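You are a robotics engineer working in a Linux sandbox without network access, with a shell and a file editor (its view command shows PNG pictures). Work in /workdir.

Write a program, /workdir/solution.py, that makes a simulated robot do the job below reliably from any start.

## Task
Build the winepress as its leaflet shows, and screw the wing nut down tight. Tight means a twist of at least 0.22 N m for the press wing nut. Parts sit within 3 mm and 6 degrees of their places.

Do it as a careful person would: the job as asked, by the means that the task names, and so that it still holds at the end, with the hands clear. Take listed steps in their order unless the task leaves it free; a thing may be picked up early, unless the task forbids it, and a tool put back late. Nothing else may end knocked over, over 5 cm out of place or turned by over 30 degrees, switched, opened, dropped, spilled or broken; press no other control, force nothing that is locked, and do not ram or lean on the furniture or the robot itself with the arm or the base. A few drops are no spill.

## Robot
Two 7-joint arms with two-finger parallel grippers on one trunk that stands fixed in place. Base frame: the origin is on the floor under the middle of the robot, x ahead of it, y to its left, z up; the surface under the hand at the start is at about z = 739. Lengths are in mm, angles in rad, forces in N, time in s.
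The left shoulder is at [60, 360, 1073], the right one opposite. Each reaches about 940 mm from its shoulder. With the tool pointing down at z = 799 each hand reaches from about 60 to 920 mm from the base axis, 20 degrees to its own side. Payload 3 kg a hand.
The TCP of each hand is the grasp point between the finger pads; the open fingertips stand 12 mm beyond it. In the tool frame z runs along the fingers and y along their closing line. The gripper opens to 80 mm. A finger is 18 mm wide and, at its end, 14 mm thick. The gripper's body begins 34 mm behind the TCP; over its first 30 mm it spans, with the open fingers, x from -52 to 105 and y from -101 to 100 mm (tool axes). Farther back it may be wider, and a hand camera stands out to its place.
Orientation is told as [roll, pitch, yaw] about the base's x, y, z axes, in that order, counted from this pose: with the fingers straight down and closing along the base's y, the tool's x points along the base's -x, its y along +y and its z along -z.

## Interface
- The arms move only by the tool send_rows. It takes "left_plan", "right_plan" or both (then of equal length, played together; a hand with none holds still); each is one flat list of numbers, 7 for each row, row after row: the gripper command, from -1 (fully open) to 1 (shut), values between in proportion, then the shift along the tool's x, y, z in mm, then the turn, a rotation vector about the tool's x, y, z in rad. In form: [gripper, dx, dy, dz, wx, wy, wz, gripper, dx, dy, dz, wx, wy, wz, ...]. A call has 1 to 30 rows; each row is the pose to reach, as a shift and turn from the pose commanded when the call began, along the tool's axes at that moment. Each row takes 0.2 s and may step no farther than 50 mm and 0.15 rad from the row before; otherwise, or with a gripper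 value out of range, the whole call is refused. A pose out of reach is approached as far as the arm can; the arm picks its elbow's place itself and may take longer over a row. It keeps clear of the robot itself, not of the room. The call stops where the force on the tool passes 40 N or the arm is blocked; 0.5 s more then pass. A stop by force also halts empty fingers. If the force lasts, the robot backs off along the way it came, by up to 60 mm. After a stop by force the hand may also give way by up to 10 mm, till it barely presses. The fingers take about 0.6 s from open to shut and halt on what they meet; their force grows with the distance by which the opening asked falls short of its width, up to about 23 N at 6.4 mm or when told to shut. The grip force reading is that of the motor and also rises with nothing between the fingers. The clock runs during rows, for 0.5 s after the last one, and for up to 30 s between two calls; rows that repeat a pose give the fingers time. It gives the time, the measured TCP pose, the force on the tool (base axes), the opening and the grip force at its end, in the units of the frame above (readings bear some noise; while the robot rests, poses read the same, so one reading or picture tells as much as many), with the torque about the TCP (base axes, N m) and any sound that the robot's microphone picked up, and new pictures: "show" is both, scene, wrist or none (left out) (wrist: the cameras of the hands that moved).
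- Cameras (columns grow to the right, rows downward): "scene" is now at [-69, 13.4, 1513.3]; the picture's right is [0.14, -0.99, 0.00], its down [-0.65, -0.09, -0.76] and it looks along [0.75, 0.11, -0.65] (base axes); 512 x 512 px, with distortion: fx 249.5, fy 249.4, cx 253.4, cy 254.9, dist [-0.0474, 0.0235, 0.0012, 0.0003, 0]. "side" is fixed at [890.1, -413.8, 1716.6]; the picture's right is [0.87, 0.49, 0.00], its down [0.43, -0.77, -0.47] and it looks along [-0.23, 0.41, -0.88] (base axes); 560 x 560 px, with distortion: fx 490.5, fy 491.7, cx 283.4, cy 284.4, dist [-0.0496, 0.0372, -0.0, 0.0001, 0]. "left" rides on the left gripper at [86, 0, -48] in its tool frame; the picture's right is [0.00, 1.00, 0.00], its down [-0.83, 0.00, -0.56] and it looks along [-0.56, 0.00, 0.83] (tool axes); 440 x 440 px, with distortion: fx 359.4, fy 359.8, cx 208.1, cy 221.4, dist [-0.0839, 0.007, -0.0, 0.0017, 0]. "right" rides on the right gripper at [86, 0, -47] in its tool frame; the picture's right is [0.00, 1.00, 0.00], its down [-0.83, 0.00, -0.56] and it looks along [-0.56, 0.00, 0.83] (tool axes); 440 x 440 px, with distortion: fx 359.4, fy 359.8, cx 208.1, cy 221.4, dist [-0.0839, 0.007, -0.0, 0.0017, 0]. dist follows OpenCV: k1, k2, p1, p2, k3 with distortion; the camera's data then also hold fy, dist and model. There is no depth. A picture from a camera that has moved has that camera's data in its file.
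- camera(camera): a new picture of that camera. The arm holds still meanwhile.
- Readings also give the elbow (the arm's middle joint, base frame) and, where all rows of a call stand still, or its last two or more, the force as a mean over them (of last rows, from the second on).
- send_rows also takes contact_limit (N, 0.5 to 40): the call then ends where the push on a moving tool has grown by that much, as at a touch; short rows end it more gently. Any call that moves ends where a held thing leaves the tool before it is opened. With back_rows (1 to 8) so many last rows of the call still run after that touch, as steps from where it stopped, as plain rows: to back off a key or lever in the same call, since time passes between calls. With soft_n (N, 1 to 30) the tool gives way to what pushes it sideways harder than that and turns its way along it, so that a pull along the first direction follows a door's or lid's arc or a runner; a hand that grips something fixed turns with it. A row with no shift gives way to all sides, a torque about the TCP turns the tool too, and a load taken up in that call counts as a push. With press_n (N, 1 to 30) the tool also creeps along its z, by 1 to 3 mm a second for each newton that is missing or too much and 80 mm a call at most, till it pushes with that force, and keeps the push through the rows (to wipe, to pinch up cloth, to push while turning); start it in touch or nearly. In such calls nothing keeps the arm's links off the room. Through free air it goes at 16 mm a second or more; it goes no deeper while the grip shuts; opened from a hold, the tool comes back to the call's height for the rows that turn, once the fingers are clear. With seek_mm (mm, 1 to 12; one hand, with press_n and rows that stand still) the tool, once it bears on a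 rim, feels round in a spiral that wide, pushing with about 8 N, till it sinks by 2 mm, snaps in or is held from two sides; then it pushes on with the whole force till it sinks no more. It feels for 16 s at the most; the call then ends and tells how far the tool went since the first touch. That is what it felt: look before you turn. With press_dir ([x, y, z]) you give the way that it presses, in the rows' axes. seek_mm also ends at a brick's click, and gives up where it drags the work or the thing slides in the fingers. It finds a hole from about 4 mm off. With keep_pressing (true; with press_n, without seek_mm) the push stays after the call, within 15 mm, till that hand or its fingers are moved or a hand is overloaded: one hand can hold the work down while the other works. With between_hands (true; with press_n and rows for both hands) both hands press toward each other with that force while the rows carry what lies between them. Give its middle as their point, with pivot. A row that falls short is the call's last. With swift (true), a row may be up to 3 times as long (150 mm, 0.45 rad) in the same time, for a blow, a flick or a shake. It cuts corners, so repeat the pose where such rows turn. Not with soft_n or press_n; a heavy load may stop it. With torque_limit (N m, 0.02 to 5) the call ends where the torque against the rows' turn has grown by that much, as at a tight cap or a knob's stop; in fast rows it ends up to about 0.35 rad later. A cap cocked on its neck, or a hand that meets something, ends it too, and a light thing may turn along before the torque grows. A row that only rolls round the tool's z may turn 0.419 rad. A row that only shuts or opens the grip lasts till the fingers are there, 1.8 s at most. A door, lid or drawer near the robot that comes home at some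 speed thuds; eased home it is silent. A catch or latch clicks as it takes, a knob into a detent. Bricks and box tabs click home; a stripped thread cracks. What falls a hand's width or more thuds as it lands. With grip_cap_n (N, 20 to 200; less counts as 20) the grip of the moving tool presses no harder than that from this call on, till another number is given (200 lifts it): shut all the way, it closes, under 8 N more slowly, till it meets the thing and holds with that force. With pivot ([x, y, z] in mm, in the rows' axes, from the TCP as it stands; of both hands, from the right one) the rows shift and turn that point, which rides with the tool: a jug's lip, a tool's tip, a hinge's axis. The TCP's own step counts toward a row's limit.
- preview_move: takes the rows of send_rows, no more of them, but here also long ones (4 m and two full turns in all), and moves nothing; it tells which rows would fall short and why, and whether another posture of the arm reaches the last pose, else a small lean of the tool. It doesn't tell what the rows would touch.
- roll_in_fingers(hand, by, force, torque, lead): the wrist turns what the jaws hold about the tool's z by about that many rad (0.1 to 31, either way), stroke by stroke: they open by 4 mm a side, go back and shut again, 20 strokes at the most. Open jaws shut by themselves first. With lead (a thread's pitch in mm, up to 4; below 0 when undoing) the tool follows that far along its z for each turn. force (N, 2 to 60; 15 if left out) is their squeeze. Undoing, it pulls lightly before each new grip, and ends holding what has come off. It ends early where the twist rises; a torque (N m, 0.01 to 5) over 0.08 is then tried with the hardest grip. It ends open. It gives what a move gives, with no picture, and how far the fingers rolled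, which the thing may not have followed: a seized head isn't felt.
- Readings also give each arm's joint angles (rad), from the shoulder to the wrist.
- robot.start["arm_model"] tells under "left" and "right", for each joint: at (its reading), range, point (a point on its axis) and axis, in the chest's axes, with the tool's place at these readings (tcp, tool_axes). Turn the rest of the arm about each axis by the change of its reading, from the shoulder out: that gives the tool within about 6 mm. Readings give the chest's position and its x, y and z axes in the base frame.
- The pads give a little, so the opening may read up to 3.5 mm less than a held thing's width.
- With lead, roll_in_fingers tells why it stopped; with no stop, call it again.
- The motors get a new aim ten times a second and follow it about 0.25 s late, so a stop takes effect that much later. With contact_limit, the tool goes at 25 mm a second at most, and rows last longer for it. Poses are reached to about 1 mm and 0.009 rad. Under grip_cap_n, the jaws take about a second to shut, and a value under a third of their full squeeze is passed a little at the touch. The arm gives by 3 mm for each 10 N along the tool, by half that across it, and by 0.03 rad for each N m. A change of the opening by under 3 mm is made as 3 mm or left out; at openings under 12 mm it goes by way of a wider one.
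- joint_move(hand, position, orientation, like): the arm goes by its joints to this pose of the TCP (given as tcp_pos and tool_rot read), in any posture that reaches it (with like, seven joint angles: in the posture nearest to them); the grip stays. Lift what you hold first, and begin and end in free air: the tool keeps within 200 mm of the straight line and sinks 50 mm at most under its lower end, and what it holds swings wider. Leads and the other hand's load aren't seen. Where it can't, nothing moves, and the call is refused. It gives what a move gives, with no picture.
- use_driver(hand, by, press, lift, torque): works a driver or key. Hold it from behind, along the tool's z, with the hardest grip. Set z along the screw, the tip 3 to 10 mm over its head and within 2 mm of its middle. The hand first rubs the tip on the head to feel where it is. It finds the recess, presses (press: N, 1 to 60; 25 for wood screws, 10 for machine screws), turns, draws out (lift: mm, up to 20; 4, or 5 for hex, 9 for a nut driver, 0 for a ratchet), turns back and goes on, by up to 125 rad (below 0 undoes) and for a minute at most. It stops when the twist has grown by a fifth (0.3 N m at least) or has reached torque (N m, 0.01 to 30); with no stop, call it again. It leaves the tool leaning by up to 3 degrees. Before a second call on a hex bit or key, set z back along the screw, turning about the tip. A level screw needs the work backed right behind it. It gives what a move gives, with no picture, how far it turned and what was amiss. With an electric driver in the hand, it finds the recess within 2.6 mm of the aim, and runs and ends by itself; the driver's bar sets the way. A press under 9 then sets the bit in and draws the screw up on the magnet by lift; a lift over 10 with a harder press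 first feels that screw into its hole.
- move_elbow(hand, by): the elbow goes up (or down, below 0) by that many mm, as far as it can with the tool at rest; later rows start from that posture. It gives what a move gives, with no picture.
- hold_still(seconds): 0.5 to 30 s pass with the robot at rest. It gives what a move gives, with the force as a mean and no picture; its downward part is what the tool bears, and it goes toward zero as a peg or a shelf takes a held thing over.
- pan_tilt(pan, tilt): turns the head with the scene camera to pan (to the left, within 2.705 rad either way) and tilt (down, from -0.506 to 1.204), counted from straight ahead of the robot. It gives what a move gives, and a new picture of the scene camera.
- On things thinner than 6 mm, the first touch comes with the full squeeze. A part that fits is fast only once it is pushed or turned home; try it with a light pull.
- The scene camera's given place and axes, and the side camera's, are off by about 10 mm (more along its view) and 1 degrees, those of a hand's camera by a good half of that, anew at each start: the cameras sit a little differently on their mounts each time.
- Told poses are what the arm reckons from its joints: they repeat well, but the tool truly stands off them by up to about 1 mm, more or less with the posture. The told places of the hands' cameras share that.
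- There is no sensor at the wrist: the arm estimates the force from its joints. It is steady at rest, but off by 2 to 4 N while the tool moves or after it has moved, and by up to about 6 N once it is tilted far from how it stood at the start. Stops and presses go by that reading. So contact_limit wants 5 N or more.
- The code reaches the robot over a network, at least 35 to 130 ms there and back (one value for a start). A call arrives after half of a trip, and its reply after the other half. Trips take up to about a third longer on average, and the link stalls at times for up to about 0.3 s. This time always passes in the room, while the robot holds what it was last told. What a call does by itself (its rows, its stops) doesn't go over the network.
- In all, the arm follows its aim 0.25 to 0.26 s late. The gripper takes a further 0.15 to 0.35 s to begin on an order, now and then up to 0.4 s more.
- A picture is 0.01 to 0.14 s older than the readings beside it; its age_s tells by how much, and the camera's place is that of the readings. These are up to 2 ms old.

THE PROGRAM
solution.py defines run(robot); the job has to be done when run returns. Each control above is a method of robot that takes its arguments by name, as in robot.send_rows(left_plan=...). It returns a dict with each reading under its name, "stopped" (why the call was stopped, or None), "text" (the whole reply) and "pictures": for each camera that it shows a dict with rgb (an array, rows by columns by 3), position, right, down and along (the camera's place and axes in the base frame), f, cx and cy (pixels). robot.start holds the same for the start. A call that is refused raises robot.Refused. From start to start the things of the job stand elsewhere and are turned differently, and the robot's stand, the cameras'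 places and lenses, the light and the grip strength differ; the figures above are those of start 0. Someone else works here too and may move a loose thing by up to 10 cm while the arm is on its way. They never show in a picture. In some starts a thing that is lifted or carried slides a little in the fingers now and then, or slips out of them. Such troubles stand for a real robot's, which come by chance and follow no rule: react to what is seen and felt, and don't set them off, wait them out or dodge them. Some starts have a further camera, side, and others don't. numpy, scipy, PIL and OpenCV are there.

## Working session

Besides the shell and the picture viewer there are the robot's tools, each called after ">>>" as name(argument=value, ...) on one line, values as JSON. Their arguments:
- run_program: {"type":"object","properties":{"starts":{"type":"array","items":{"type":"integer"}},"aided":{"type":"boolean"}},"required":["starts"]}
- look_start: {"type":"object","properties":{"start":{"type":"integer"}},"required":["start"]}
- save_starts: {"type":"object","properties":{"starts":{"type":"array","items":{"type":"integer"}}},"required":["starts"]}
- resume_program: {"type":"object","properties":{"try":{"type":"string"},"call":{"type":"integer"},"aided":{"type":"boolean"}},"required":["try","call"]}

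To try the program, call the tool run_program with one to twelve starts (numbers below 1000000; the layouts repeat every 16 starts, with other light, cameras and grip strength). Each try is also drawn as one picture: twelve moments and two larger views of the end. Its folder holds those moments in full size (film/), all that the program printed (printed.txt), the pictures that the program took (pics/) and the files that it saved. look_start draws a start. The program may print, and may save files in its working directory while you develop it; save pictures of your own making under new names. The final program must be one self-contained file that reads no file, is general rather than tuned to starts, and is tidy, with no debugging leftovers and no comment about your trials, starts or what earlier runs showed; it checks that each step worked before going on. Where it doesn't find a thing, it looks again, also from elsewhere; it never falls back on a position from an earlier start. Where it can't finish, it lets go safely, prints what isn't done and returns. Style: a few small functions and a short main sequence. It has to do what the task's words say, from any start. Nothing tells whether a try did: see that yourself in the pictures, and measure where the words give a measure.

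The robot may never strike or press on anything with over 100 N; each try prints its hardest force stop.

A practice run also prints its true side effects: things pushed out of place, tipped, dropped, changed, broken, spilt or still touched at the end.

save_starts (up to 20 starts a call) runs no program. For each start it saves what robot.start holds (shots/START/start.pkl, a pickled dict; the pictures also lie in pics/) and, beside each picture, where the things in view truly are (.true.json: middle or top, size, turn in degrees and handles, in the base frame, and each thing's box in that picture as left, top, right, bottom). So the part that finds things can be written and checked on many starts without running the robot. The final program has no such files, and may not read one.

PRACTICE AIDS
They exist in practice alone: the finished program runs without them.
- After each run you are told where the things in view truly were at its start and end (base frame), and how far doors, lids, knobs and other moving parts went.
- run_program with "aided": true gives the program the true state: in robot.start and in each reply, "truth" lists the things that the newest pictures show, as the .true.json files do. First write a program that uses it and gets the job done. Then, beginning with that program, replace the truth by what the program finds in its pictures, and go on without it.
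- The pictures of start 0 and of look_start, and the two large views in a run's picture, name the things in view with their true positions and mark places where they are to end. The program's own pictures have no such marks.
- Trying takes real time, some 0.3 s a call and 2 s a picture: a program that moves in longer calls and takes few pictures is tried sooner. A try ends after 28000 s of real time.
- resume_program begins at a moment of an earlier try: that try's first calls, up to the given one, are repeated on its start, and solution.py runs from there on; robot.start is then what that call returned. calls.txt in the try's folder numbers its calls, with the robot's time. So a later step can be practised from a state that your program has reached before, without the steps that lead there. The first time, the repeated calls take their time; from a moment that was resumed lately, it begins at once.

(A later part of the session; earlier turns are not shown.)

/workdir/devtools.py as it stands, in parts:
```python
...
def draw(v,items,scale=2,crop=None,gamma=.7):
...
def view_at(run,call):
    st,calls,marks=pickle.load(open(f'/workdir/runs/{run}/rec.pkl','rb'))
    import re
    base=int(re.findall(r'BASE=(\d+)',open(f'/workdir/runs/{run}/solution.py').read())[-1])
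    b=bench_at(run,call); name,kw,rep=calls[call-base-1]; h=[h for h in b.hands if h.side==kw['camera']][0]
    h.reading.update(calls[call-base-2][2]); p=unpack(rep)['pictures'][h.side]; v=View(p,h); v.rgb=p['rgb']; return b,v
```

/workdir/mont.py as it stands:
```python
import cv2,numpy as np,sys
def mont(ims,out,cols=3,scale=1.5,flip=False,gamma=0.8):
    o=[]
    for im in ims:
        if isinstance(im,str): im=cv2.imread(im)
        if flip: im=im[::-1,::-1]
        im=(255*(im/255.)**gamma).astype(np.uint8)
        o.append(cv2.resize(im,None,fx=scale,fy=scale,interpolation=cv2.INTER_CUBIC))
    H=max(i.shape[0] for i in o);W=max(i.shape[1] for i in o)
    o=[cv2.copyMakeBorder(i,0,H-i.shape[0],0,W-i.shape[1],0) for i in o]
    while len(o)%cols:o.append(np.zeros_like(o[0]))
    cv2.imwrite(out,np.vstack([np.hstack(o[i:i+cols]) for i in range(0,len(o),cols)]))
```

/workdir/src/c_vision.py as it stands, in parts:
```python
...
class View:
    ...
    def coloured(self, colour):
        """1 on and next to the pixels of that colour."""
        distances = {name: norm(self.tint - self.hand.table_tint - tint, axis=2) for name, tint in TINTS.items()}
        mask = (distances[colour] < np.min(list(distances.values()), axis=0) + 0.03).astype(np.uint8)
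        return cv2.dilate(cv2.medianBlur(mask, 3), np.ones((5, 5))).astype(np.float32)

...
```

```bash
cd /workdir && cat devlib.py dev_tail.py devtools.py lg.py rp.py sl.py t7.py t4.py plan16.sh; ls runs
```

```text
import pickle, cv2, numpy as np, time
class Recorder:
    """Wraps the robot; keeps every call and reply."""
    def __init__(s,robot):
        s._r=robot; s.start=robot.start; s.Refused=robot.Refused; s.calls=[]; s.marks=[]
    def __getattr__(s,name):
        f=getattr(s._r,name)
        def g(**kw):
            try: rep=f(**kw)
            except s.Refused as e:
                s.calls.append((name,kw,('refused',str(e)))); raise
            s.calls.append((name,kw,pack(rep))); return rep
        return g
    def save(s,path='rec.pkl'): pickle.dump((pack(s.start),s.calls,s.marks),open(path,'wb'))
def pack(rep):
    rep=dict(rep)
    if rep.get('pictures'): rep['pictures']={c:{**p,'rgb':cv2.imencode('.png',np.ascontiguousarray(p['rgb']))[1]} for c,p in rep['pictures'].items()}
    return rep
def unpack(rep):
    rep=dict(rep)
    if rep.get('pictures'): rep['pictures']={c:{**p,'rgb':cv2.imdecode(p['rgb'],1)} for c,p in rep['pictures'].items()}
    return rep
class Diverged(BaseException): pass
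class Player:
    class Refused(Exception): pass
    def __init__(s,path,at=0):
        st,s.calls,s.marks=pickle.load(open(path,'rb')); s.start=unpack(st); s.i=at
    def __getattr__(s,name):
        def g(**kw):
            if s.i>=len(s.calls) or s.calls[s.i][0]!=name: raise Diverged(f'call {s.i+1}: {name}')
            rep=s.calls[s.i][2]; s.i+=1
            if isinstance(rep,tuple): raise s.Refused(rep[1])
            return unpack(rep)
        return g
# ---- dev only
import traceback, sys, os
LOG=[]; REC=None; LAST={}
def show(T):
    y,l=yaw_and_lean(T[:3,:3]); return f'[{T[0,3]:.1f} {T[1,3]:.1f} {T[2,3]:.1f} y{np.degrees(y):.1f} l{np.degrees(l[0]):.1f},{np.degrees(l[1]):.1f}]'
def vec(v,n=1): return '('+' '.join(f'{x:.{n}f}' for x in v)+')'
def ncalls(): return REC.i if hasattr(type(REC),'Refused') else len(REC.calls)+globals().get('BASE',0)
def log(*a): LOG.append(f'{ncalls():4d} '+' '.join(map(str,a)))
NAMES={id(v):k for k,v in list(globals().items()) if isinstance(v,Shape)}
FITS=[]
_fit=fit
def fit(shape,pose,views,spread,others=(),axes=None):
    T,sc=_fit(shape,pose,views,spread,others,axes)
    if len(views)==1 and shape is not SPOUT:
        A=(axes if axes is not None else np.eye(4))[:3,:3]
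        log('   fit',NAMES.get(id(shape)),f'{sc:.2f}',vec(A.T@(T-pose)[:3,3]),vec(np.degrees(A.T@twist(T@inv(pose)))),'tool' if axes is not None else show(T))
        if KEEP: FITS.append((ncalls(),views[0],shape,T,list(others)))
    return T,sc
KEEP=False
_play=Hand.play
def play(s,poses,**o):
    try: r=_play(s,poses,**o)
    except Slipped: log('SLIPPED',s.reading['stopped'],show(s.pose),s.gap); raise
    if r: log('   play',s.side,o,r,'err',vec((s.pose-poses[-1])[:3,3]),'F',vec(s.read('force')),'z',round(s.pose[2,3],1))
    return r
Hand.play=play
_settle=Hand.settle
def settle(s,t):
    n=ncalls(); _settle(s,t)
    if apart(s.pose,t)[0]>.5: log('   settle',ncalls()-n,vec((s.pose-t)[:3,3]),vec(twist(s.pose@inv(t)),3))
Hand.settle=settle
def wrapf(name,before=None,after=None):
    f=globals()[name]
    def g(*a,**k):
        if before: before(*a,**k)
        r=f(*a,**k)
        if after: after(r,*a,**k)
        return r
    globals()[name]=g
def snap(b):
    K={id(v):k for k,v in globals().items() if isinstance(v,Kind)}
    return dict(things=[(NAMES[id(t.shape)],K.get(id(t.kind)),{k:v for k,v in t.__dict__.items() if k not in('shape','kind')}) for t in b.things],hands=[{k:(dict(v) if k=='reading' else v) for k,v in h.__dict__.items() if k!='robot'} for h in b.hands])
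def restore(b,s):
    b.things=[]
    for sh,k,d in s['things']:
        t=Thing(globals()[sh],None,globals().get(k)); t.__dict__.update(d); b.things.append(t)
    b.press=b.things[0]
    for h,d in zip(b.hands,s['hands']): h.__dict__.update(d)
def mark(b,*a):
    if not hasattr(type(REC),'Refused'):
        s=snap(b)
        for h in s['hands']: h['reading'].pop('pictures',None)
        REC.marks.append((ncalls(),s))
def b_take(b,m): log('MOVE',m.part.kind.name,m.hand.side,f'w{m.grip.width} tilt {np.arcsin(m.grip.pose[2,0]):.2f} cost {m.cost:.2f}',show(m.part.pose),'->',show(m.goal))
wrapf('plan',mark); wrapf('true_up',mark); wrapf('stroke_start',mark); wrapf('half_turn',None,lambda r,h,slowly:log('   half_turn',r,h.read('torque')[2]))
wrapf('take',b_take,lambda r,b,m:log('   gap',m.hand.gap,'force',m.hand.read('grip_force')))
wrapf('put',None,lambda r,b,m:log('   put',r))
def a_inspect(r,b,h,p):
    tr=[t for t in h.reading.get('truth',[]) or [] if norm(np.array(t['centre'])-apply(p.pose,p.shape.bounds.mean(0)))<15]
    log('   stands',show(inv(b.press.pose)@p.pose),*[(t['centre'],t['yaw'],t['tilt'],t['foot_top_z']) for t in tr])
wrapf('inspect',None,a_inspect)
wrapf('relocate',None,lambda r,b,p:log('relocated',show(p.pose)))
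wrapf('calibrate',None,lambda r,h:log('calib',h.side,vec(h.mount[:3,3]),show(r)))
_survey=survey
def survey(b):
    LAST['bench']=b
    if RESUME: restore(b,RESUME); return
    _survey(b); log('things',len(b.things),*[NAMES[id(t.shape)]+vec(t.pose[:2,3],0) for t in b.things if t.kind is not STAVES])
RESUME=None; BASE=0
_run=run
def run(robot):
    global REC
    REC=robot if isinstance(robot,Player) else Recorder(robot)
    try: _run(REC)
    except Diverged as e: log('DIVERGED',e)
    except Exception as e: m='EXC '+repr(e)+' at '+' '.join(f'{f.name}:{f.lineno}' for f in traceback.extract_tb(e.__traceback__) if f.name!='g'); log(m); print(m)
    finally:
        if REC is not robot: REC.save(); open('log.txt','w').write('\n'.join(LOG)+'\n')

_call=Hand.call
def call(s,c,**a):
    r=_call(s,c,**a); t=[l for l in r['text'].split('\n') if any(w in l for w in ('sound','hear','thud','crack','click'))]
    if t: log('SOUND',*t)
    return r
Hand.call=call
import pickle,glob,time,json,sys,os
import numpy as np, cv2
exec(''.join(open(f).read() for f in sorted(glob.glob('/workdir/src/*.py'))))
from devlib import *
from mont import mont
np.set_printoptions(precision=3,suppress=True,linewidth=170)
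def load_views(run):
    st,calls,marks=pickle.load(open(f'{run}/rec.pkl','rb'))
    class R: start=unpack(st)
    H={s:Hand(R,s) for s in SIDES}; out=[]
    for i,(name,kw,rep) in enumerate(calls):
        if isinstance(rep,tuple): continue
        rep=unpack(rep)
        for h in H.values(): h.reading.update(rep)
        if name=='camera':
            p=rep['pictures'][kw['camera']]; v=View(p,H[kw['camera']]); v.rgb=p['rgb']; v.call=i+1; out.append(v)
    return H,out
def draw(v,items,scale=2,crop=None,gamma=.7):
    im=cv2.resize((255*(v.rgb[:,:,::-1]/255.)**gamma).astype(np.uint8),None,fx=scale,fy=scale,interpolation=cv2.INTER_CUBIC); pts=[np.zeros((0,2))]
    for s,T in items:
        k=v.visible(s,T,[o for o in items if o[1] is not T])
        uv=(v.pixels(apply(T,s.points[k]))+.5)*scale-.5; pts.append(uv)
        for p in uv: cv2.circle(im,tuple(np.round(p*8).astype(int)),5,(255,255,0),-1,cv2.LINE_AA,3)
    if crop:
        P=np.vstack(pts); c=P.mean(0).astype(int) if len(P) else np.array([0,0]); c=np.clip(c,crop//2,len(im)-crop//2); im=im[c[1]-crop//2:c[1]+crop//2,c[0]-crop//2:c[0]+crop//2]
    return im[::-1,::-1].copy()
def show(T):
    y,l=yaw_and_lean(T[:3,:3]); return f'[{T[0,3]:.1f} {T[1,3]:.1f} {T[2,3]:.1f} yaw {np.degrees(y):.1f} lean {np.degrees(l[0]):.1f},{np.degrees(l[1]):.1f}]'
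def truth(s):
    th={}
    for f in glob.glob(f'/workdir/shots/{s%16}/pics/*.true.json'):
        for t in json.load(open(f))['things']: th[(t['name'],tuple(t['centre']))]=t
    return list(th.values())
def bench_at(run,call):
    st,calls,marks=pickle.load(open(f'/workdir/runs/{run}/rec.pkl','rb'))
    class R: start=unpack(st)
    b=Bench(R); s=[m for n,m in marks if n<=call][-1]; G=globals()
    for sh,k,d in s['things']:
        t=Thing(G[sh],None,G.get(k)); t.__dict__.update(d); b.things.append(t)
    b.press=b.things[0]
    for h,d in zip(b.hands,s['hands']): h.__dict__.update(d)
    return b
def why(b,part,pose,hand,gap):
    """which thing and which box are nearest"""
    out=[]
    for t in b.things:
        if t is part: continue
        r=Room([t])
        for i,bx in enumerate(gripper_boxes(gap)):
            out.append((min(r.clearance(raised(pose,h),bx[None]) for h in (0,12,25,45,70,100)),[k for k,v in globals().items() if v is t.shape][0],i))
    c=min(out); return f'{c[0]:.1f} {c[1]} box{c[2]} reach {hand.spare_reach(pose):.0f}/{hand.spare_reach(raised(pose,LOOK_HEIGHT)):.0f} wrist {hand.wrist_turn(pose):.2f}'
def view_at(run,call):
    st,calls,marks=pickle.load(open(f'/workdir/runs/{run}/rec.pkl','rb'))
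    import re
    base=int(re.findall(r'BASE=(\d+)',open(f'/workdir/runs/{run}/solution.py').read())[-1])
    b=bench_at(run,call); name,kw,rep=calls[call-base-1]; h=[h for h in b.hands if h.side==kw['camera']][0]
    h.reading.update(calls[call-base-2][2]); p=unpack(rep)['pictures'][h.side]; v=View(p,h); v.rgb=p['rgb']; return b,v
"""lg.py run from to : compact log"""
import sys,re
a,b=int(sys.argv[2]),int(sys.argv[3])
for l in open(f'runs/{sys.argv[1]}/log.txt'):
    if a<=int(l.split()[0])<=b and 'settle' not in l and 'fit PRESS' not in l:
        l=re.sub(r'stopped in row (\d+) \(\w+ hand\): (.{22}).*?(err|\[)',r'row \1 \2 \3',l); print(re.sub(r' +',' ',l.rstrip())[:170])
"""rp.py run call [call...]: replays a run offline and draws the fits made at these calls"""
import sys,os,pickle
os.environ['OMP_NUM_THREADS']='1'
from devtools import *
run_dir='runs/'+sys.argv[1]; want=[int(a) for a in sys.argv[2:] if a.isdigit()]
st,calls,marks=pickle.load(open(run_dir+'/rec.pkl','rb'))
src=open(run_dir+'/solution.py').read(); G={'__name__':'x'}; exec(src,G); base=G['BASE']
n,m=([(n,m) for n,m in marks if n<=min(want)] or [(base,G['RESUME'])])[-1]
G['RESUME']=m; G['KEEP']=True; P=Player(run_dir+'/rec.pkl',n-base); P.calls=P.calls[:max(want)-base]
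G['Player']=Player; G['Diverged']=Diverged
_V=G['View'].__init__
def init(s,p,h): _V(s,p,h); s.rgb=p['rgb']
G['View'].__init__=init
G['run'](P); apply=G['apply']
ims=[]
for c in want:
    F=[f for f in G['FITS'] if f[0]+base==c]
    if F: ims.append(draw(F[0][1],[] if 'raw' in sys.argv else [(f[2],f[3]) for f in F],2))
mont(ims,'v/a.png',min(len(ims),3 if len(ims)>4 else 2),.9 if len(ims)<3 else .6,gamma=1)
"""slides: truth of the held part against the tool, call by call"""
from devtools import *
def calls_of(run):
    st,calls,marks=pickle.load(open(f'runs/{run}/rec.pkl','rb')); return calls
def tp(r,s): return frame(r[s+'_tcp_pos'],Rotation.from_euler('xyz',r[s+'_tool_rot']).as_matrix()@DOWN)
for run in sys.argv[1:]:
    C=calls_of(run); out=[]; cur=None; last=None
    for i,(n,kw,r) in enumerate(C):
        if isinstance(r,tuple): continue
        if 'left_tcp_pos' in r: last=r
        side=[s for s in SIDES if s+'_plan' in kw]
        if side:
            s=side[0]; shut=kw[s+'_plan'][0]==1
            if shut and not cur:
                T=tp(r,s); t=min(r['truth'],key=lambda t:norm(np.array(t['centre'])-apply(T,[0,0,20])))
                ok=norm(np.array(t['centre'])-T[:3,3])<110
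                cur=dict(s=s,name=t['name'] if ok else '?',p0=apply(inv(T),t['centre']),i=i+1,gap=r[s+'_finger_gap'],ev=[])
            elif not shut and cur:
                out.append(cur); cur=None
        if cur and n=='camera' and cur['name']!='?':
            T=tp(last,cur['s']); ts=[t for t in r.get('truth') or [] if t['name']==cur['name']]
            if ts:
                t=min(ts,key=lambda t:norm(apply(inv(T),t['centre'])-cur['p0'])); d=apply(inv(T),t['centre'])-cur['p0']
                cur['ev'].append((i+1,d,t['tilt'],last[cur['s']+'_finger_gap']))
    print(run,len(out),'holds')
    for c in out:
        if any(norm(e[1])>2.5 for e in c['ev']): print('   ',c['i'],c['name'][-6:],c['gap'],*[f"{e[0]}:{e[1].round(1)} t{e[2]} g{e[3]}" for e in c['ev']])
from devtools import *
b=bench_at(sys.argv[1],int(sys.argv[2])); done=[]; out=[]
for kind,seats in STEPS:
    seats=[b.press.pose@q for q in seats]
    for p in b.parts(kind):
        k=[i for i,q in enumerate(seats) if sits(p,q)]
        if k: seats.pop(k[0]); done.append(p)
    while seats:
        t=time.time(); m=plan(b,[p for p in b.parts(kind) if p not in done],seats)
        k=[i for i,q in enumerate(seats) if norm(q[:3,3]-m.goal[:3,3])<.1]
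        print(kind.name,m.hand.side,m.grip.width,f'{np.arcsin(m.grip.pose[2,0]):.2f} cost {m.cost:.2f}',m.part.pose[:2,3].round(),m.goal[:2,3].round(),'' if k else 'RELAY',round(time.time()-t))
        m.part.pose=m.goal
        if k: seats.pop(k[0]); done.append(m.part)
from t1 import *
# offline planning on all layouts, from the truth plus guessed extras
def world(s,rng):
    st=pickle.load(open(f'shots/{s}/start.pkl','rb'))
    class R: start=st
    b=Bench(R); b.press=Thing(PRESS,upright(720,100,TABLE)); b.things=[b.press]; tr=truth(s)
    sv=sorted([t for t in tr if 'stave' in t['name']],key=lambda t:(t['centre'][1]>100,t['centre'][0]))
    for t in (sv[2],sv[7]):
        T=upright(*t['centre'][:2],TABLE,np.radians(t['yaw'])); b.things+=[Thing(RACK,T)]+[Thing(STAVE,T@q,STAVES) for q in SLOTS]
    for t in tr:
        T=upright(*t['centre'][:2],TABLE,np.radians(t['yaw']))
        if 'hoop' in t['name']: b.things.append(Thing(HOOP,T,HOOPS))
        if 'board' in t['name']: b.things.append(Thing(BOARD,T@upright(0,-29.5),BOARDS))
        if 'block' in t['name']: b.things.append(Thing(BLOCK,T,BLOCKS))
    b.things+=[Thing(BLOCK,upright(rng.uniform(750,870),-350,TABLE,rng.uniform(-.3,.3)),BLOCKS),Thing(PLATE,upright(rng.uniform(880,940),rng.uniform(400,450),TABLE),PLATES),Thing(NUT,upright(630,-360,TABLE),NUTS)]
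    far=max(apply(t.pose,t.shape.cloud)[:,0].max() for t in b.things if t.pose[1,3]<0)
    b.things.append(Thing(LEAFLET,upright(max(900,far+15),-120,TABLE)))
    return b
if __name__=='__main__':
  for s in map(int,sys.argv[1:]):
    b=world(s,np.random.default_rng(s)); done=[]; out=[]; t0=time.time()
    try:
      for kind,seats in STEPS:
        seats=[b.press.pose@q for q in seats]
        while seats:
            t=time.time(); m=plan(b,[p for p in b.parts(kind) if p not in done],seats)
            k=[i for i,q in enumerate(seats) if norm(q[:3,3]-m.goal[:3,3])<.1]
            tilt=np.arcsin(m.grip.pose[2,0]); ang=np.degrees(np.arctan2(m.goal[1,3]-100,m.goal[0,3]-720))
            out.append(f"{kind.name[:2]}{m.hand.side[0].upper()}{m.grip.width:.0f}/{tilt:.2f}"+(f"@{ang:.0f}" if kind is STAVES else '')+('' if k else f' RELAY{m.goal[:2,3].round()}'))
            m.part.pose=m.goal
            if k: seats.pop(k[0]); done.append(m.part)
    except Trouble as e: out.append('FAIL '+str(e))
    print(s,' '.join(out),round(time.time()-t0),flush=True)
export OMP_NUM_THREADS=1 OPENBLAS_NUM_THREADS=1; (timeout 560 python t4.py 0 1 2 3 4 5 6 7 > o1.txt 2>&1 &  timeout 560 python t4.py 8 9 10 11 12 13 14 15 > o2.txt 2>&1; wait); cat o1.txt o2.txt
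002_start0
003_start0
004_start16
004_start17
004_start18
004_start19
005_start0
007_start20
007_start21
007_start22
007_start23
007_start24
007_start25
008_start0
009_start0
010_start0
011_start0
012_start0
013_start0
014_start0
015_start0
016_start0
017_start0
018_start17
018_start19
018_start20
018_start21
018_start22
018_start23
019_start19
019_start20
019_start23
019_start24
019_start25
019_start26
019_start27
019_start28
```

View /workdir/start0/pics/000_side.png

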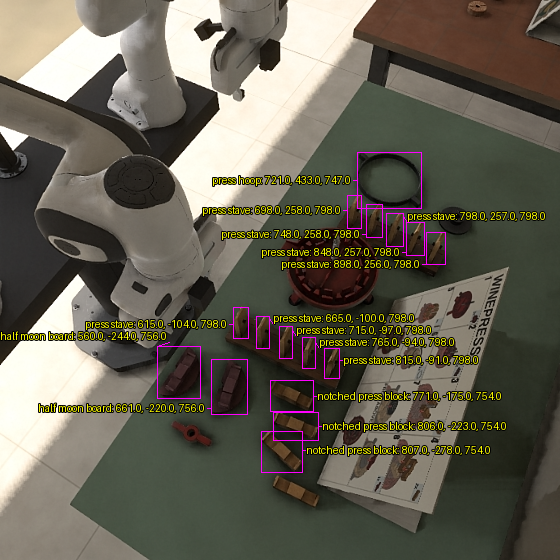

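```bash
cd /workdir && python lg.py 018_start22 0 1300 | awk 'NR<=150' ; ls runs/018_start22; cat runs/018_start22/printed.txt | tail -20
```

```text
 24 calib left (-2.6 9.0 7.8) [720.0 100.2 738.3 y0.3 l0.0,-0.0]
 49 calib right (1.9 -0.1 11.9) [719.3 102.2 739.6 y-0.0 l0.0,0.0]
 50 things 23 PRESS(720 100) RACK(761 -58) RACK(696 278) LEAFLET(909 -129) HOOP(733 453) BOARD(562 -230) BOARD(639 -213) BLOCK(779 -280) BLOCK(777 -234) BLOCK(827 -157) B
 50 MOVE board left w20.1 tilt 0.30 cost 1.21 [638.8 -213.2 738.5 y-88.1 l0.0,0.0] -> [720.5 100.1 794.3 y-89.7 l0.0,-0.0]
 56 fit BOARD 0.90 (1.1 -1.9 -0.7) (-0.0 0.1 0.3) [640.0 -215.1 737.8 y-87.8 l-0.0,0.1]
 68 gap 19.2 force 28.3
 74 fit BOARD 0.76 (0.5 -0.1 -0.2) (0.1 -0.2 0.0) tool
 83 put -0.36901693736698604
 85 fit BOARD 0.92 (-0.1 -0.2 -0.6) (-0.1 0.4 0.0) [720.9 99.8 794.2 y-89.6 l-0.0,0.4]
 85 stands [0.4 -0.2 55.4 y-90.0 l-0.1,0.4] ([750.0, 100.0, 812.0], -90.0, 0, [795.0, 829.0])
 85 MOVE board right w20.1 tilt 0.30 cost 1.79 [561.9 -229.6 738.8 y-83.9 l0.0,0.0] -> [719.5 100.1 794.3 y90.3 l0.0,-0.0]
 94 fit BOARD 0.85 (0.2 -0.2 0.1) (-0.1 0.1 -0.0) [562.1 -229.9 738.9 y-83.9 l-0.1,0.1]
 106 gap 19.2 force 27.7
 112 fit BOARD 0.75 (3.2 0.3 0.9) (-0.1 0.3 0.4) tool
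 115 fit BOARD 0.77 (-0.1 -0.0 0.1) (-0.0 -0.1 -0.0) tool
 124 put -0.5471338874362957
 126 fit BOARD 0.86 (0.1 0.1 -0.2) (0.1 -0.4 0.0) [719.2 102.5 795.4 y90.0 l0.0,-0.4]
 126 stands [-0.4 0.1 55.8 y90.0 l0.1,-0.4] ([690.0, 100.0, 812.0], 90.0, 0, [795.0, 829.0])
 126 MOVE block right w20.2 tilt 0.30 cost 1.43 [807.5 -361.2 739.4 y-170.1 l-0.0,0.0] -> [720.2 74.0 823.2 y-179.7 l0.0,-0.0]
 133 fit BLOCK 0.90 (0.2 0.5 -0.3) (0.0 -0.1 0.4) [807.7 -360.6 739.1 y-169.7 l-0.0,-0.1]
 145 gap 19.9 force 28.2
 151 fit BLOCK 0.80 (0.3 -1.4 -0.5) (-0.1 -0.2 -0.1) tool
 160 put -0.12218807641332319
 162 fit BLOCK 0.89 (0.7 0.0 -0.1) (-0.0 -0.7 0.2) [720.3 76.1 824.6 y-179.8 l0.1,-0.7]
 162 stands [0.7 -26.1 84.9 y-179.8 l-0.0,-0.7]
 162 MOVE block right w20.2 tilt 0.30 cost 2.32 [778.8 -280.2 738.9 y-1.6 l-0.0,0.0] -> [719.9 126.2 823.3 y0.3 l0.0,-0.0]
 168 fit BLOCK 0.97 (0.1 0.6 -0.0) (-0.0 -0.1 0.1) [778.9 -279.5 738.9 y-1.5 l-0.0,-0.0]
 180 gap 19.9 force 27.8
 186 fit BLOCK 0.80 (0.2 -1.2 -0.9) (-0.1 -0.4 0.0) tool
 189 fit BLOCK 0.82 (-0.1 -0.1 0.3) (-0.1 -0.1 0.0) tool
 192 fit BLOCK 0.82 (0.1 -0.0 -0.1) (-0.0 0.1 -0.1) tool
 202 put -0.027071960957389507
 204 fit BLOCK 0.87 (0.2 0.4 -0.2) (0.0 -0.5 -0.2) [719.6 128.7 824.5 y-0.1 l0.1,-0.5]
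 204 stands [0.2 26.5 84.8 y-0.2 l0.0,-0.5] ([720.0, 126.0, 839.0], 0.0, 0, [824.0, 854.0])
 204 MOVE block right w20.2 tilt 0.30 cost 1.62 [776.8 -233.7 739.3 y-179.1 l-0.0,0.0] -> [693.9 100.0 848.2 y-89.7 l0.0,-0.0]
 210 fit BLOCK -0.00 (-0.1 -3.4 0.1) (0.0 0.0 2.4) [776.7 -237.1 739.3 y-176.7 l0.0,0.0]
 222 relocated [696.8 -264.0 739.3 y1.5 l0.0,0.0]
 222 MOVE block right w20.2 tilt 0.30 cost 1.62 [696.8 -264.0 739.3 y1.5 l0.0,0.0] -> [693.9 100.0 848.2 y90.3 l0.0,-0.0]
 228 fit BLOCK 0.97 (0.6 0.2 -0.2) (0.0 -0.1 0.1) [697.4 -263.8 739.2 y1.5 l0.0,-0.1]
 240 gap 19.6 force 27.9
 247 fit BLOCK 0.77 (1.8 -0.3 0.2) (-0.0 0.4 -0.1) tool
 250 fit BLOCK 0.74 (-0.0 0.2 0.1) (0.0 0.1 -0.1) tool
 259 put -0.2359035034479291
 261 fit BLOCK 0.77 (0.0 -0.1 -0.1) (0.4 0.1 0.3) [693.2 101.9 849.4 y90.3 l0.4,0.1]
 261 stands [-26.1 -0.1 109.9 y90.3 l0.4,0.1] ([694.0, 100.0, 864.0], 90.0, 0, [849.0, 879.0])
 261 MOVE block right w30 tilt -0.20 cost 6.26 [827.5 -157.0 738.9 y-30.3 l0.0,-0.0] -> [825.0 -235.0 739.0 y-30.3 l0.0,0.0]
 267 fit BLOCK 0.85 (-0.1 0.7 -0.1) (0.1 0.0 -0.4) [827.3 -156.3 738.8 y-30.7 l0.1,-0.0]
 279 gap 28.7 force 28.5
 287 put 0.14138614209170441
 289 fit BLOCK 0.86 (-0.5 1.3 -0.1) (0.6 0.2 -0.3) [824.5 -233.7 738.9 y-30.6 l0.6,0.2]
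 289 stands [102.7 -334.4 0.8 y-31.0 l0.5,0.2] ([825.0, -237.0, 754.0], -31.0, 0, [739.0, 769.0])
 289 MOVE block right w20.2 tilt 0.40 cost 1.79 [824.5 -233.7 738.9 y-30.6 l0.6,0.2] -> [746.1 100.2 848.3 y90.3 l0.0,-0.0]
 295 fit BLOCK 0.93 (0.0 -0.5 0.2) (-0.0 -0.0 -0.4) [824.6 -234.2 739.1 y-31.0 l0.5,0.1]
 307 gap 19.9 force 27.8
 314 fit BLOCK 0.83 (2.8 -0.2 1.0) (-0.0 0.4 -0.0) tool
 317 fit BLOCK 0.82 (-0.3 0.1 -0.4) (-0.0 0.1 -0.0) tool
 326 put -0.21979796748817648
 328 fit BLOCK 0.88 (0.5 0.1 -0.3) (0.4 0.3 -0.3) [745.8 102.4 849.2 y89.8 l0.5,0.3]
 328 stands [26.6 0.1 109.7 y89.7 l0.4,0.3] ([747.0, 100.0, 864.0], 90.0, 0, [849.0, 879.0])
 328 MOVE stave right w34 tilt 0.35 cost 2.35 [860.4 -66.4 749.9 y175.0 l-0.1,0.0] -> [741.7 34.6 794.2 y-71.7 l0.0,-0.0]
 335 fit STAVE 0.93 (-0.3 0.1 0.5) (0.1 -0.0 -0.1) [860.1 -66.3 750.4 y174.8 l-0.0,0.0]
 347 gap 33.9 force 28.4
 354 fit STAVE 0.82 (2.3 1.6 0.1) (-0.6 -0.1 -0.3) tool
 357 fit STAVE 0.90 (0.2 -0.0 -0.3) (-0.2 -0.1 -0.1) tool
 366 put -0.30971836290400745
 368 fit STAVE 0.78 (-0.3 0.7 1.8) (0.1 0.2 0.0) [740.3 37.7 797.2 y-72.0 l0.2,0.2]
 368 stands [21.0 -64.9 57.8 y-72.0 l0.1,0.2] ([742.0, 34.0, 844.0], 108.0, 0, [795.0, 893.0])
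 368 MOVE stave right w10 tilt 0.30 cost 1.53 [810.6 -62.0 749.9 y175.0 l-0.1,0.0] -> [664.4 59.3 794.2 y-143.7 l0.0,-0.0]
 374 fit STAVE 0.83 (-0.9 0.3 0.3) (0.0 -0.0 -0.5) [809.6 -61.7 750.2 y174.5 l-0.1,0.0]
 386 gap 9.1 force 28.1
 392 fit STAVE 0.83 (2.4 0.9 -1.4) (-0.0 -0.3 -0.1) tool
 398 put -0.2958098921407384
 400 fit STAVE 0.78 (-0.5 0.9 2.6) (0.1 0.1 -0.1) [663.1 62.7 797.9 y-144.1 l0.1,0.1]
 400 stands [-56.4 -39.7 58.6 y-144.1 l0.1,0.1] ([664.0, 59.0, 844.0], 36.0, 0, [795.0, 893.0])
 400 MOVE stave left w10 tilt 0.30 cost 0.57 [663.9 60.1 796.8 y-143.8 l0.1,0.1] -> [698.3 165.6 794.3 y-71.7 l0.0,-0.0]
 409 fit STAVE 0.89 (-0.6 0.1 0.3) (0.0 0.0 0.1) [663.3 60.3 797.1 y-143.7 l0.1,0.1]
 417 gap 9.1 force 27.7
 423 fit STAVE 0.84 (1.0 0.5 -0.3) (-0.9 -0.3 -0.4) tool
 426 fit STAVE 0.92 (-0.7 -0.1 -0.7) (0.0 -0.4 -0.1) tool
 435 put 0.24104085395613595
 437 fit STAVE 0.90 (-0.9 -0.4 2.5) (0.0 0.3 0.1) [697.8 165.3 797.0 y-71.6 l0.2,0.3]
 437 stands [-22.2 65.3 58.5 y-71.9 l0.0,0.3] ([699.0, 165.0, 844.0], 108.0, 0, [795.0, 893.0])
 437 MOVE stave left w34 tilt 0.00 cost 0.86 [697.4 165.3 796.8 y-71.6 l0.1,0.3] -> [698.3 165.6 794.3 y-71.7 l0.0,-0.0]
 443 fit STAVE 0.79 (0.4 1.8 -0.6) (0.0 -0.1 -0.4) [697.8 167.0 796.2 y-71.9 l0.1,0.2]
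 455 gap 33.9 force 28.3
 461 fit STAVE 0.80 (-1.5 -0.6 -0.3) (-0.2 -1.2 0.1) tool
 464 fit STAVE 0.84 (-0.1 0.1 -0.2) (-0.2 0.0 -0.1) tool
 473 put -0.06265594466599111
 475 fit STAVE 0.85 (-0.2 1.3 1.2) (0.2 0.1 -0.1) [698.1 167.1 795.5 y-71.7 l0.2,0.1]
 475 stands [-21.5 66.9 57.2 y-72.1 l0.2,0.1] ([699.0, 166.0, 844.0], 108.0, 0, [795.0, 893.0])
 475 MOVE stave left w10 tilt 0.30 cost 1.02 [760.8 -57.7 749.9 y175.0 l-0.1,0.0] -> [651.0 99.8 794.2 y-179.7 l0.0,-0.0]
 481 fit STAVE 0.88 (0.0 -2.8 0.3) (0.0 -0.0 0.4) [760.8 -60.5 750.2 y175.4 l-0.1,0.0]
 493 gap 9.1 force 28.0
 499 fit STAVE 0.87 (-0.4 -1.0 -0.4) (0.1 -0.9 0.1) tool
 508 put 0.03494667901890125
 510 fit STAVE 0.87 (-0.3 -0.6 2.2) (0.3 0.2 0.5) [651.3 99.8 797.1 y-179.2 l0.3,0.2]
 510 stands [-69.3 -0.6 58.2 y-179.5 l0.3,0.2] ([651.0, 100.0, 844.0], 1.0, 0, [795.0, 893.0])
 510 MOVE stave left w10 tilt 0.30 cost 0.61 [650.8 99.1 796.5 y-179.2 l0.3,0.2] -> [664.0 140.4 794.3 y144.3 l0.0,-0.0]
 516 fit STAVE 0.87 (-0.4 2.7 0.2) (0.0 -0.1 -0.2) [650.4 101.8 796.7 y-179.4 l0.3,0.1]
 528 gap 9.1 force 28.2
 534 fit STAVE 0.84 (-0.9 -0.3 -1.0) (-0.2 -0.7 -0.2) tool
 543 put 0.2234418105522593
 545 fit STAVE 0.91 (-0.1 0.6 2.1) (0.1 0.2 -0.4) [663.9 141.4 796.7 y144.0 l0.1,0.1]
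 545 stands [-55.9 41.2 58.1 y143.6 l0.1,0.2] ([664.0, 140.0, 844.0], -36.0, 0, [795.0, 893.0])
 545 MOVE stave left w10 tilt 0.15 cost 0.48 [795.7 269.0 749.3 y174.7 l0.0,0.1] -> [741.0 165.9 794.3 y-107.7 l0.0,-0.0]
 551 fit STAVE 0.87 (0.4 -2.0 0.3) (0.0 0.0 0.1) [796.1 267.1 749.6 y174.8 l0.0,0.1]
 555 gap 9.1 force 27.8
 562 fit STAVE 0.89 (-0.3 0.9 -1.0) (-0.3 -0.9 -0.1) tool
 570 put 0.17429511088595007
 572 fit STAVE 0.76 (0.9 -0.2 1.6) (-0.1 0.0 -0.0) [742.2 166.1 796.5 y-107.6 l-0.1,0.0]
 572 stands [22.2 65.5 57.6 y-108.0 l-0.1,0.0] ([741.0, 166.0, 844.0], 72.0, 0, [795.0, 893.0])
 572 MOVE stave left w10 tilt 0.15 cost 0.63 [711.0 -53.3 750.0 y175.0 l-0.1,0.0] -> [651.0 99.8 794.2 y-179.7 l0.0,-0.0]
 579 fit STAVE 0.83 (0.1 -3.0 0.2) (0.0 0.0 0.2) [711.1 -56.3 750.2 y175.2 l-0.1,0.1]
 591 gap 9.1 force 27.7
 597 fit STAVE 0.85 (0.1 0.0 -0.7) (-0.2 -1.0 -0.0) tool
 606 put 0.06676129682944065
 608 fit STAVE 0.83 (-0.1 -0.9 1.8) (0.2 0.2 0.3) [651.7 99.4 796.7 y-179.5 l0.3,0.2]
 608 stands [-69.1 -0.9 57.8 y-179.7 l0.2,0.2] ([651.0, 100.0, 844.0], 0.0, 0, [795.0, 893.0])
 608 MOVE stave left w10 tilt 0.00 cost 0.58 [745.9 273.6 749.3 y174.7 l0.0,0.1] -> [789.0 100.5 794.3 y-179.7 l0.0,-0.0]
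 614 fit STAVE 0.88 (-0.5 0.1 0.5) (0.0 -0.0 -0.0) [745.4 273.7 749.8 y174.7 l0.1,0.1]
 626 gap 9.1 force 28.2
 632 fit STAVE 0.83 (-0.3 0.1 -0.9) (-0.5 -1.0 -0.1) tool
 641 put -0.2843246826110146
 643 fit STAVE 0.84 (0.2 1.5 2.0) (0.4 0.0 0.1) [788.7 102.2 796.4 y-179.6 l0.4,0.0]
 643 stands [69.3 1.5 58.0 y-179.9 l0.4,0.0] ([789.0, 100.0, 844.0], 0.0, 0, [795.0, 893.0])
 643 MOVE stave left w10 tilt 0.30 cost 0.79 [789.3 102.0 796.2 y-179.6 l0.4,0.0] -> [789.0 100.5 794.3 y-179.7 l0.0,-0.0]
 649 fit STAVE 0.90 (0.4 -2.3 0.4) (-0.0 0.1 -0.1) [789.6 99.7 796.6 y-179.6 l0.4,0.1]
 661 gap 9.1 force 27.8
 667 fit STAVE 0.82 (0.3 0.4 -0.7) (-0.2 -0.6 -0.2) tool
 676 put 0.02253321243166795
 678 fit STAVE 0.91 (0.3 -0.6 2.3) (0.0 0.2 0.2) [789.4 99.8 796.9 y-179.4 l0.1,0.2]
 678 stands [69.3 -0.6 58.3 y-179.8 l0.0,0.2] ([789.0, 100.0, 844.0], 0.0, 0, [795.0, 893.0])
 678 MOVE stave left w10 tilt 0.30 cost 0.79 [789.3 99.9 796.5 y-179.4 l0.1,0.2] -> [789.0 100.5 794.3 y-179.7 l0.0,-0.0]
 684 fit STAVE 0.82 (0.3 -0.3 0.2) (-0.0 -0.0 0.1) [789.6 99.7 796.8 y-179.3 l0.0,0.1]
 696 gap 9.1 force 27.6
 702 fit STAVE 0.82 (-0.0 -0.2 -1.0) (-0.1 -1.1 -0.1) tool
 708 put -0.10893055585678724
 710 fit STAVE 0.90 (0.1 -0.6 2.1) (0.1 0.2 0.0) [789.3 100.0 796.9 y-179.6 l0.1,0.2]
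 710 stands [69.1 -0.6 58.1 y-180.0 l0.1,0.2] ([789.0, 100.0, 844.0], 0.0, 0, [795.0, 893.0])
 710 MOVE stave left w10 tilt 0.15 cost 0.61 [661.2 -48.9 750.0 y175.0 l-0.1,0.0] -> [775.6 141.0 794.3 y-143.7 l0.0,-0.0]
 716 fit STAVE 0.90 (-0.6 -1.1 0.2) (0.0 -0.0 -0.1) [660.6 -50.1 750.1 y174.9 l-0.1,0.0]
 726 gap 9.1 force 27.9
 732 fit STAVE 0.82 (1.4 -0.1 -0.3) (-0.5 0.2 -0.2) tool
 741 put -0.5060046714921498
 743 fit STAVE 0.85 (-0.0 0.1 1.3) (0.2 -0.2 0.1) [775.3 140.8 795.7 y-143.6 l0.2,-0.2]
 743 stands [55.8 40.7 57.3 y-143.9 l0.2,-0.2] ([776.0, 140.0, 844.0], 36.0, 0, [795.0, 893.0])
 743 MOVE stave left w10 tilt 0.15 cost 0.82 [696.1 278.2 749.4 y174.7 l0.0,0.1] -> [664.4 59.3 794.2 y-143.7 l0.0,-0.0]
 749 fit STAVE 0.89 (-0.6 0.2 0.6) (0.0 -0.1 -0.2) [695.5 278.4 750.0 y174.6 l0.0,0.0]
 756 gap 9.1 force 28.0
 762 fit STAVE 0.86 (-0.4 0.0 -0.4) (-0.8 -0.7 -0.1) tool
calls.txt
film
film.png
log.txt
pics
printed.txt
rec.pkl
solution.py
```

```bash
cd /workdir && cat jf.py; for s in 20 21; do echo == $s; tail -n 22 runs/018_start$s/log.txt | grep -v settle | cut -c1-210; done
```

```text
"""joint fit of a parametric shape over many calibration sets"""
from t1 import *
import scipy.sparse as sp
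def attach(shape,solids):
    """each edge point as a mix of two corners"""
    allc=np.vstack(solids); off=np.cumsum([0]+[len(s) for s in solids]); P=shape.points; best=np.full(len(P),9.); A=np.zeros(len(P),int); B=A.copy(); T=np.zeros(len(P))
    for s,o in zip(solids,off):
        h=ConvexHull(s); E={tuple(sorted((f[i],f[(i+1)%3]))) for f in h.simplices for i in range(3)}
        for a,b in E:
            d=s[b]-s[a]; t=(P-s[a])@d/(d@d); e=norm(P-s[a]-np.clip(t,0,1)[:,None]*d,axis=1)+abs(1-abs(shape.tangents@d)/norm(d))
            k=e<best-1e-9; best[k]=e[k]; A[k]=a+o; B[k]=b+o; T[k]=t[k]
    assert best.max()<.01,best.max()
    return lambda sol:(lambda c:c[A]*(1-T[:,None])+c[B]*T[:,None])(np.vstack(sol))
def joint(make,p0,sets,prior,colour='red',blind=lambda p:(),iters=(2.5,2,1.5,1.2,1.2),pitch=2.5):
    """sets: list of dict(views, place(x,view)->pose, sd, x)"""
    names=list(p0); p=dict(p0)
    for reach in iters:
        sol=make(p); shape=Shape(colour,sol,blind(p),pitch); pts=attach(shape,sol)
        dP=[(pts(make({**p,n:p[n]+.01}))-shape.points)/.01 for n in names]
        rows=[]
        for S in sets:
            J1,J2,O,W=[],[],[],[]
            for v in S['views']:
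                place=lambda x:S['place'](x,v)
                seen=v.visible(shape,place(S['x']),S.get('others',()))
                if len(seen)<20: continue
                pix,nrm,sl=linearise(v,shape,seen,place,S['x']); o,st=nearest_edges(v,pix,nrm,reach); T=place(S['x'])
                J2.append(np.array([((v.pixels(apply(T,shape.points[seen]+.05*d[seen]))-pix)*nrm).sum(1)/.05 for d in dP]).T); J1.append(sl); O.append(o); W.append(st)
            rows.append((np.vstack(J1),np.vstack(J2),np.concatenate(O),np.concatenate(W)))
        dp=np.zeros(len(names)); dx=[np.zeros(len(S['x'])) for S in sets]; pr=np.array([prior.get(n,2.) for n in names])
        for _ in range(5):
            H=np.diag(1/pr**2); g=H@np.array([p0[n]-p[n] for n in names]); keep=[]
            for S,(J1,J2,o,st),d in zip(sets,rows,dx):
                w=st/(1+(4*(o-J1@d-J2@dp)/reach)**2)/1.5**2; Pi=np.diag(1/np.square(S['sd']))
                A=inv(J1.T@(w[:,None]*J1)+Pi); B=J1.T@(w[:,None]*J2); a=J1.T@(w*o)-Pi@S['x']
                H=H+J2.T@(w[:,None]*J2)-B.T@A@B; g=g+J2.T@(w*o)-B.T@A@a; keep.append((A,B,a))
            dp=np.linalg.solve(H,g); dx=[A@(a-B@dp) for A,B,a in keep]
        for n,d in zip(names,dp): p[n]+=d
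        for S,d in zip(sets,dx): S['x']=S['x']+d
    sd=np.sqrt(np.diag(inv(H)))
    print(' '.join(f'{n}={p[n]:.2f}({s:.2f})' for n,s in zip(names,sd)))
    return p,shape
== 20
 297    fit BLOCK 0.84 (-1.5 0.4 -1.3) (0.0 0.1 0.0) tool
 306    put -0.11046696570693015
 308    fit PRESS 0.74 (0.7 -1.6 0.5) (-0.0 -0.1 -0.1) [720.9 98.7 739.5 y-0.0 l-0.1,-0.1]
 308    fit BLOCK 0.91 (0.3 1.1 -0.3) (0.2 0.1 0.1) [747.1 99.9 849.2 y-89.9 l0.1,-0.0]
 308    stands [26.4 1.1 109.7 y-89.9 l0.2,0.1] ([746.0, 101.0, 864.0], 90.0, 0, [849.0, 879.0])
 308 MOVE stave right w10 tilt 0.15 cost 1.21 [779.9 -96.3 748.5 y174.5 l0.1,-0.0] -> [741.6 34.7 795.0 y108.1 l-0.0,-0.0]
 314    fit STAVE 0.81 (0.2 -1.1 0.5) (0.0 -0.0 -0.3) [780.1 -97.3 749.0 y174.2 l0.1,-0.0]
 314    fit PRESS 0.65 (-0.3 -1.2 -0.0) (0.0 -0.0 0.0) [719.9 99.1 738.9 y0.1 l-0.0,-0.0]
 320    gap 9.4 force 26.2
 327    fit PRESS 0.74 (0.9 -1.7 0.2) (0.0 0.0 -0.1) [721.1 98.6 739.1 y-0.0 l-0.0,-0.0]
 327    fit STAVE 0.57 (5.9 1.0 -1.5) (0.4 2.5 0.2) tool
 330    fit PRESS 0.76 (0.8 -1.5 0.7) (0.0 -0.0 -0.2) [721.0 98.8 739.7 y-0.0 l-0.0,-0.0]
 330    fit STAVE 0.67 (-0.1 -0.4 -0.7) (0.1 -0.7 0.1) tool
 339    put 6.96245104706658
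 341    fit PRESS 0.77 (0.5 -1.8 0.3) (0.0 -0.0 -0.2) [720.7 98.4 739.2 y-0.0 l-0.0,-0.0]
 341    fit STAVE 0.02 (-0.8 -0.5 1.9) (0.3 -1.3 0.3) [741.2 32.3 797.2 y108.2 l0.2,-1.3]
 341    stands [20.5 -66.1 57.9 y108.3 l0.3,-1.3]
 341 MOVE stave left w10 tilt 0.30 cost 0.72 [740.8 34.2 796.9 y108.4 l0.2,-1.3] -> [698.7 165.9 794.9 y108.1 l-0.0,-0.0]
 350    fit STAVE 0.10 (-1.8 -0.9 0.1) (0.0 -0.0 0.3) [739.0 33.3 797.0 y108.7 l0.2,-1.3]
 422 EXC Trouble('the stave was not found again') at run:1282 run:1171 fill:1119 relocate:938
== 21
 447    fit STAVE 0.80 (-0.5 0.3 1.4) (0.1 0.0 -0.1) [665.0 57.4 797.4 y-144.2 l-0.0,0.0]
 447    stands [-56.3 -40.3 57.4 y-144.1 l0.1,0.0] ([664.0, 59.0, 844.0], 36.0, 0, [795.0, 893.0])
 447 MOVE stave left w10 tilt 0.15 cost 0.44 [823.9 276.8 749.2 y171.0 l0.1,0.0] -> [698.9 165.7 794.9 y108.1 l-0.0,-0.0]
 456    fit STAVE 0.75 (0.0 -1.6 0.2) (-0.0 0.0 0.4) [823.9 275.3 749.4 y171.4 l0.1,0.0]
 456    fit PRESS 0.76 (-0.2 -0.6 -0.0) (-0.0 0.0 -0.0) [720.2 99.5 738.8 y0.1 l-0.0,-0.0]
 465    gap 9.2 force 23.9
 471    fit PRESS 0.73 (0.4 -0.2 -0.1) (0.0 -0.0 -0.0) [720.7 99.9 738.8 y0.1 l-0.0,-0.0]
 471    fit STAVE 0.71 (5.5 0.0 -0.3) (-0.2 1.7 -0.1) tool
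 474    fit PRESS 0.74 (0.3 -0.1 -0.2) (0.0 -0.0 -0.0) [720.7 100.0 738.7 y0.1 l-0.0,-0.0]
 474    fit STAVE 0.69 (0.2 0.3 -1.8) (-0.0 -0.9 -0.2) tool
 477    fit PRESS 0.74 (0.0 -0.3 -0.1) (0.0 -0.0 -0.1) [720.4 99.8 738.8 y0.1 l-0.0,-0.0]
 477    fit STAVE 0.70 (-0.2 0.0 -0.8) (0.0 -0.7 -0.0) tool
 483    play left {'contact_limit': 8.0} stopped in row 3 (left hand): the force on the tool changed by as much as was asked; the commanded pose now lies on the row's line, as far along as the tool got err (0.2
 486    put 16.546468140029518
 488    fit PRESS 0.66 (0.3 0.1 -0.4) (0.1 0.0 0.0) [720.7 100.2 738.5 y0.2 l0.0,0.0]
 488    fit STAVE 0.25 (-1.7 2.4 0.0) (0.7 -0.2 -0.6) [697.5 168.2 794.5 y107.5 l0.7,-0.2]
 488    stands [-23.0 68.1 56.0 y107.4 l0.7,-0.2] ([690.0, 163.0, 852.0], -72.0, 13, [800.0, 903.0])
 488 MOVE stave left w34 tilt 0.00 cost 0.86 [697.2 168.1 794.9 y107.5 l0.7,-0.2] -> [698.9 165.7 794.9 y108.1 l-0.0,-0.0]
 494    fit STAVE 0.09 (-0.1 1.0 -0.2) (-0.0 -0.0 0.2) [697.1 169.1 794.6 y107.7 l0.6,-0.2]
 566 EXC Trouble('the stave was not found again') at run:1282 run:1171 fill:1119 relocate:938
```

```bash
cd /workdir && cat > s1.py <<'E'
from devtools import *
ims=[]
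for run,c in (('018_start20',327),('018_start21',471),('018_start22',562),('018_start17',0)):
    if not c: continue
    b,v=view_at(run,c)
    im=draw(v,[],2); m=cv2.resize(v.coloured('wood'),None,fx=2,fy=2,interpolation=cv2.INTER_NEAREST)[::-1,::-1]
    ims.append(im[100:700,140:740]); ims.append((im*(0.3+0.7*m[...,None])).astype(np.uint8)[100:700,140:740])
mont(ims[0::2]+ims[1::2],'v/a.png',3,.75,gamma=1)
E
python s1.py
```

```text
(no output)
```

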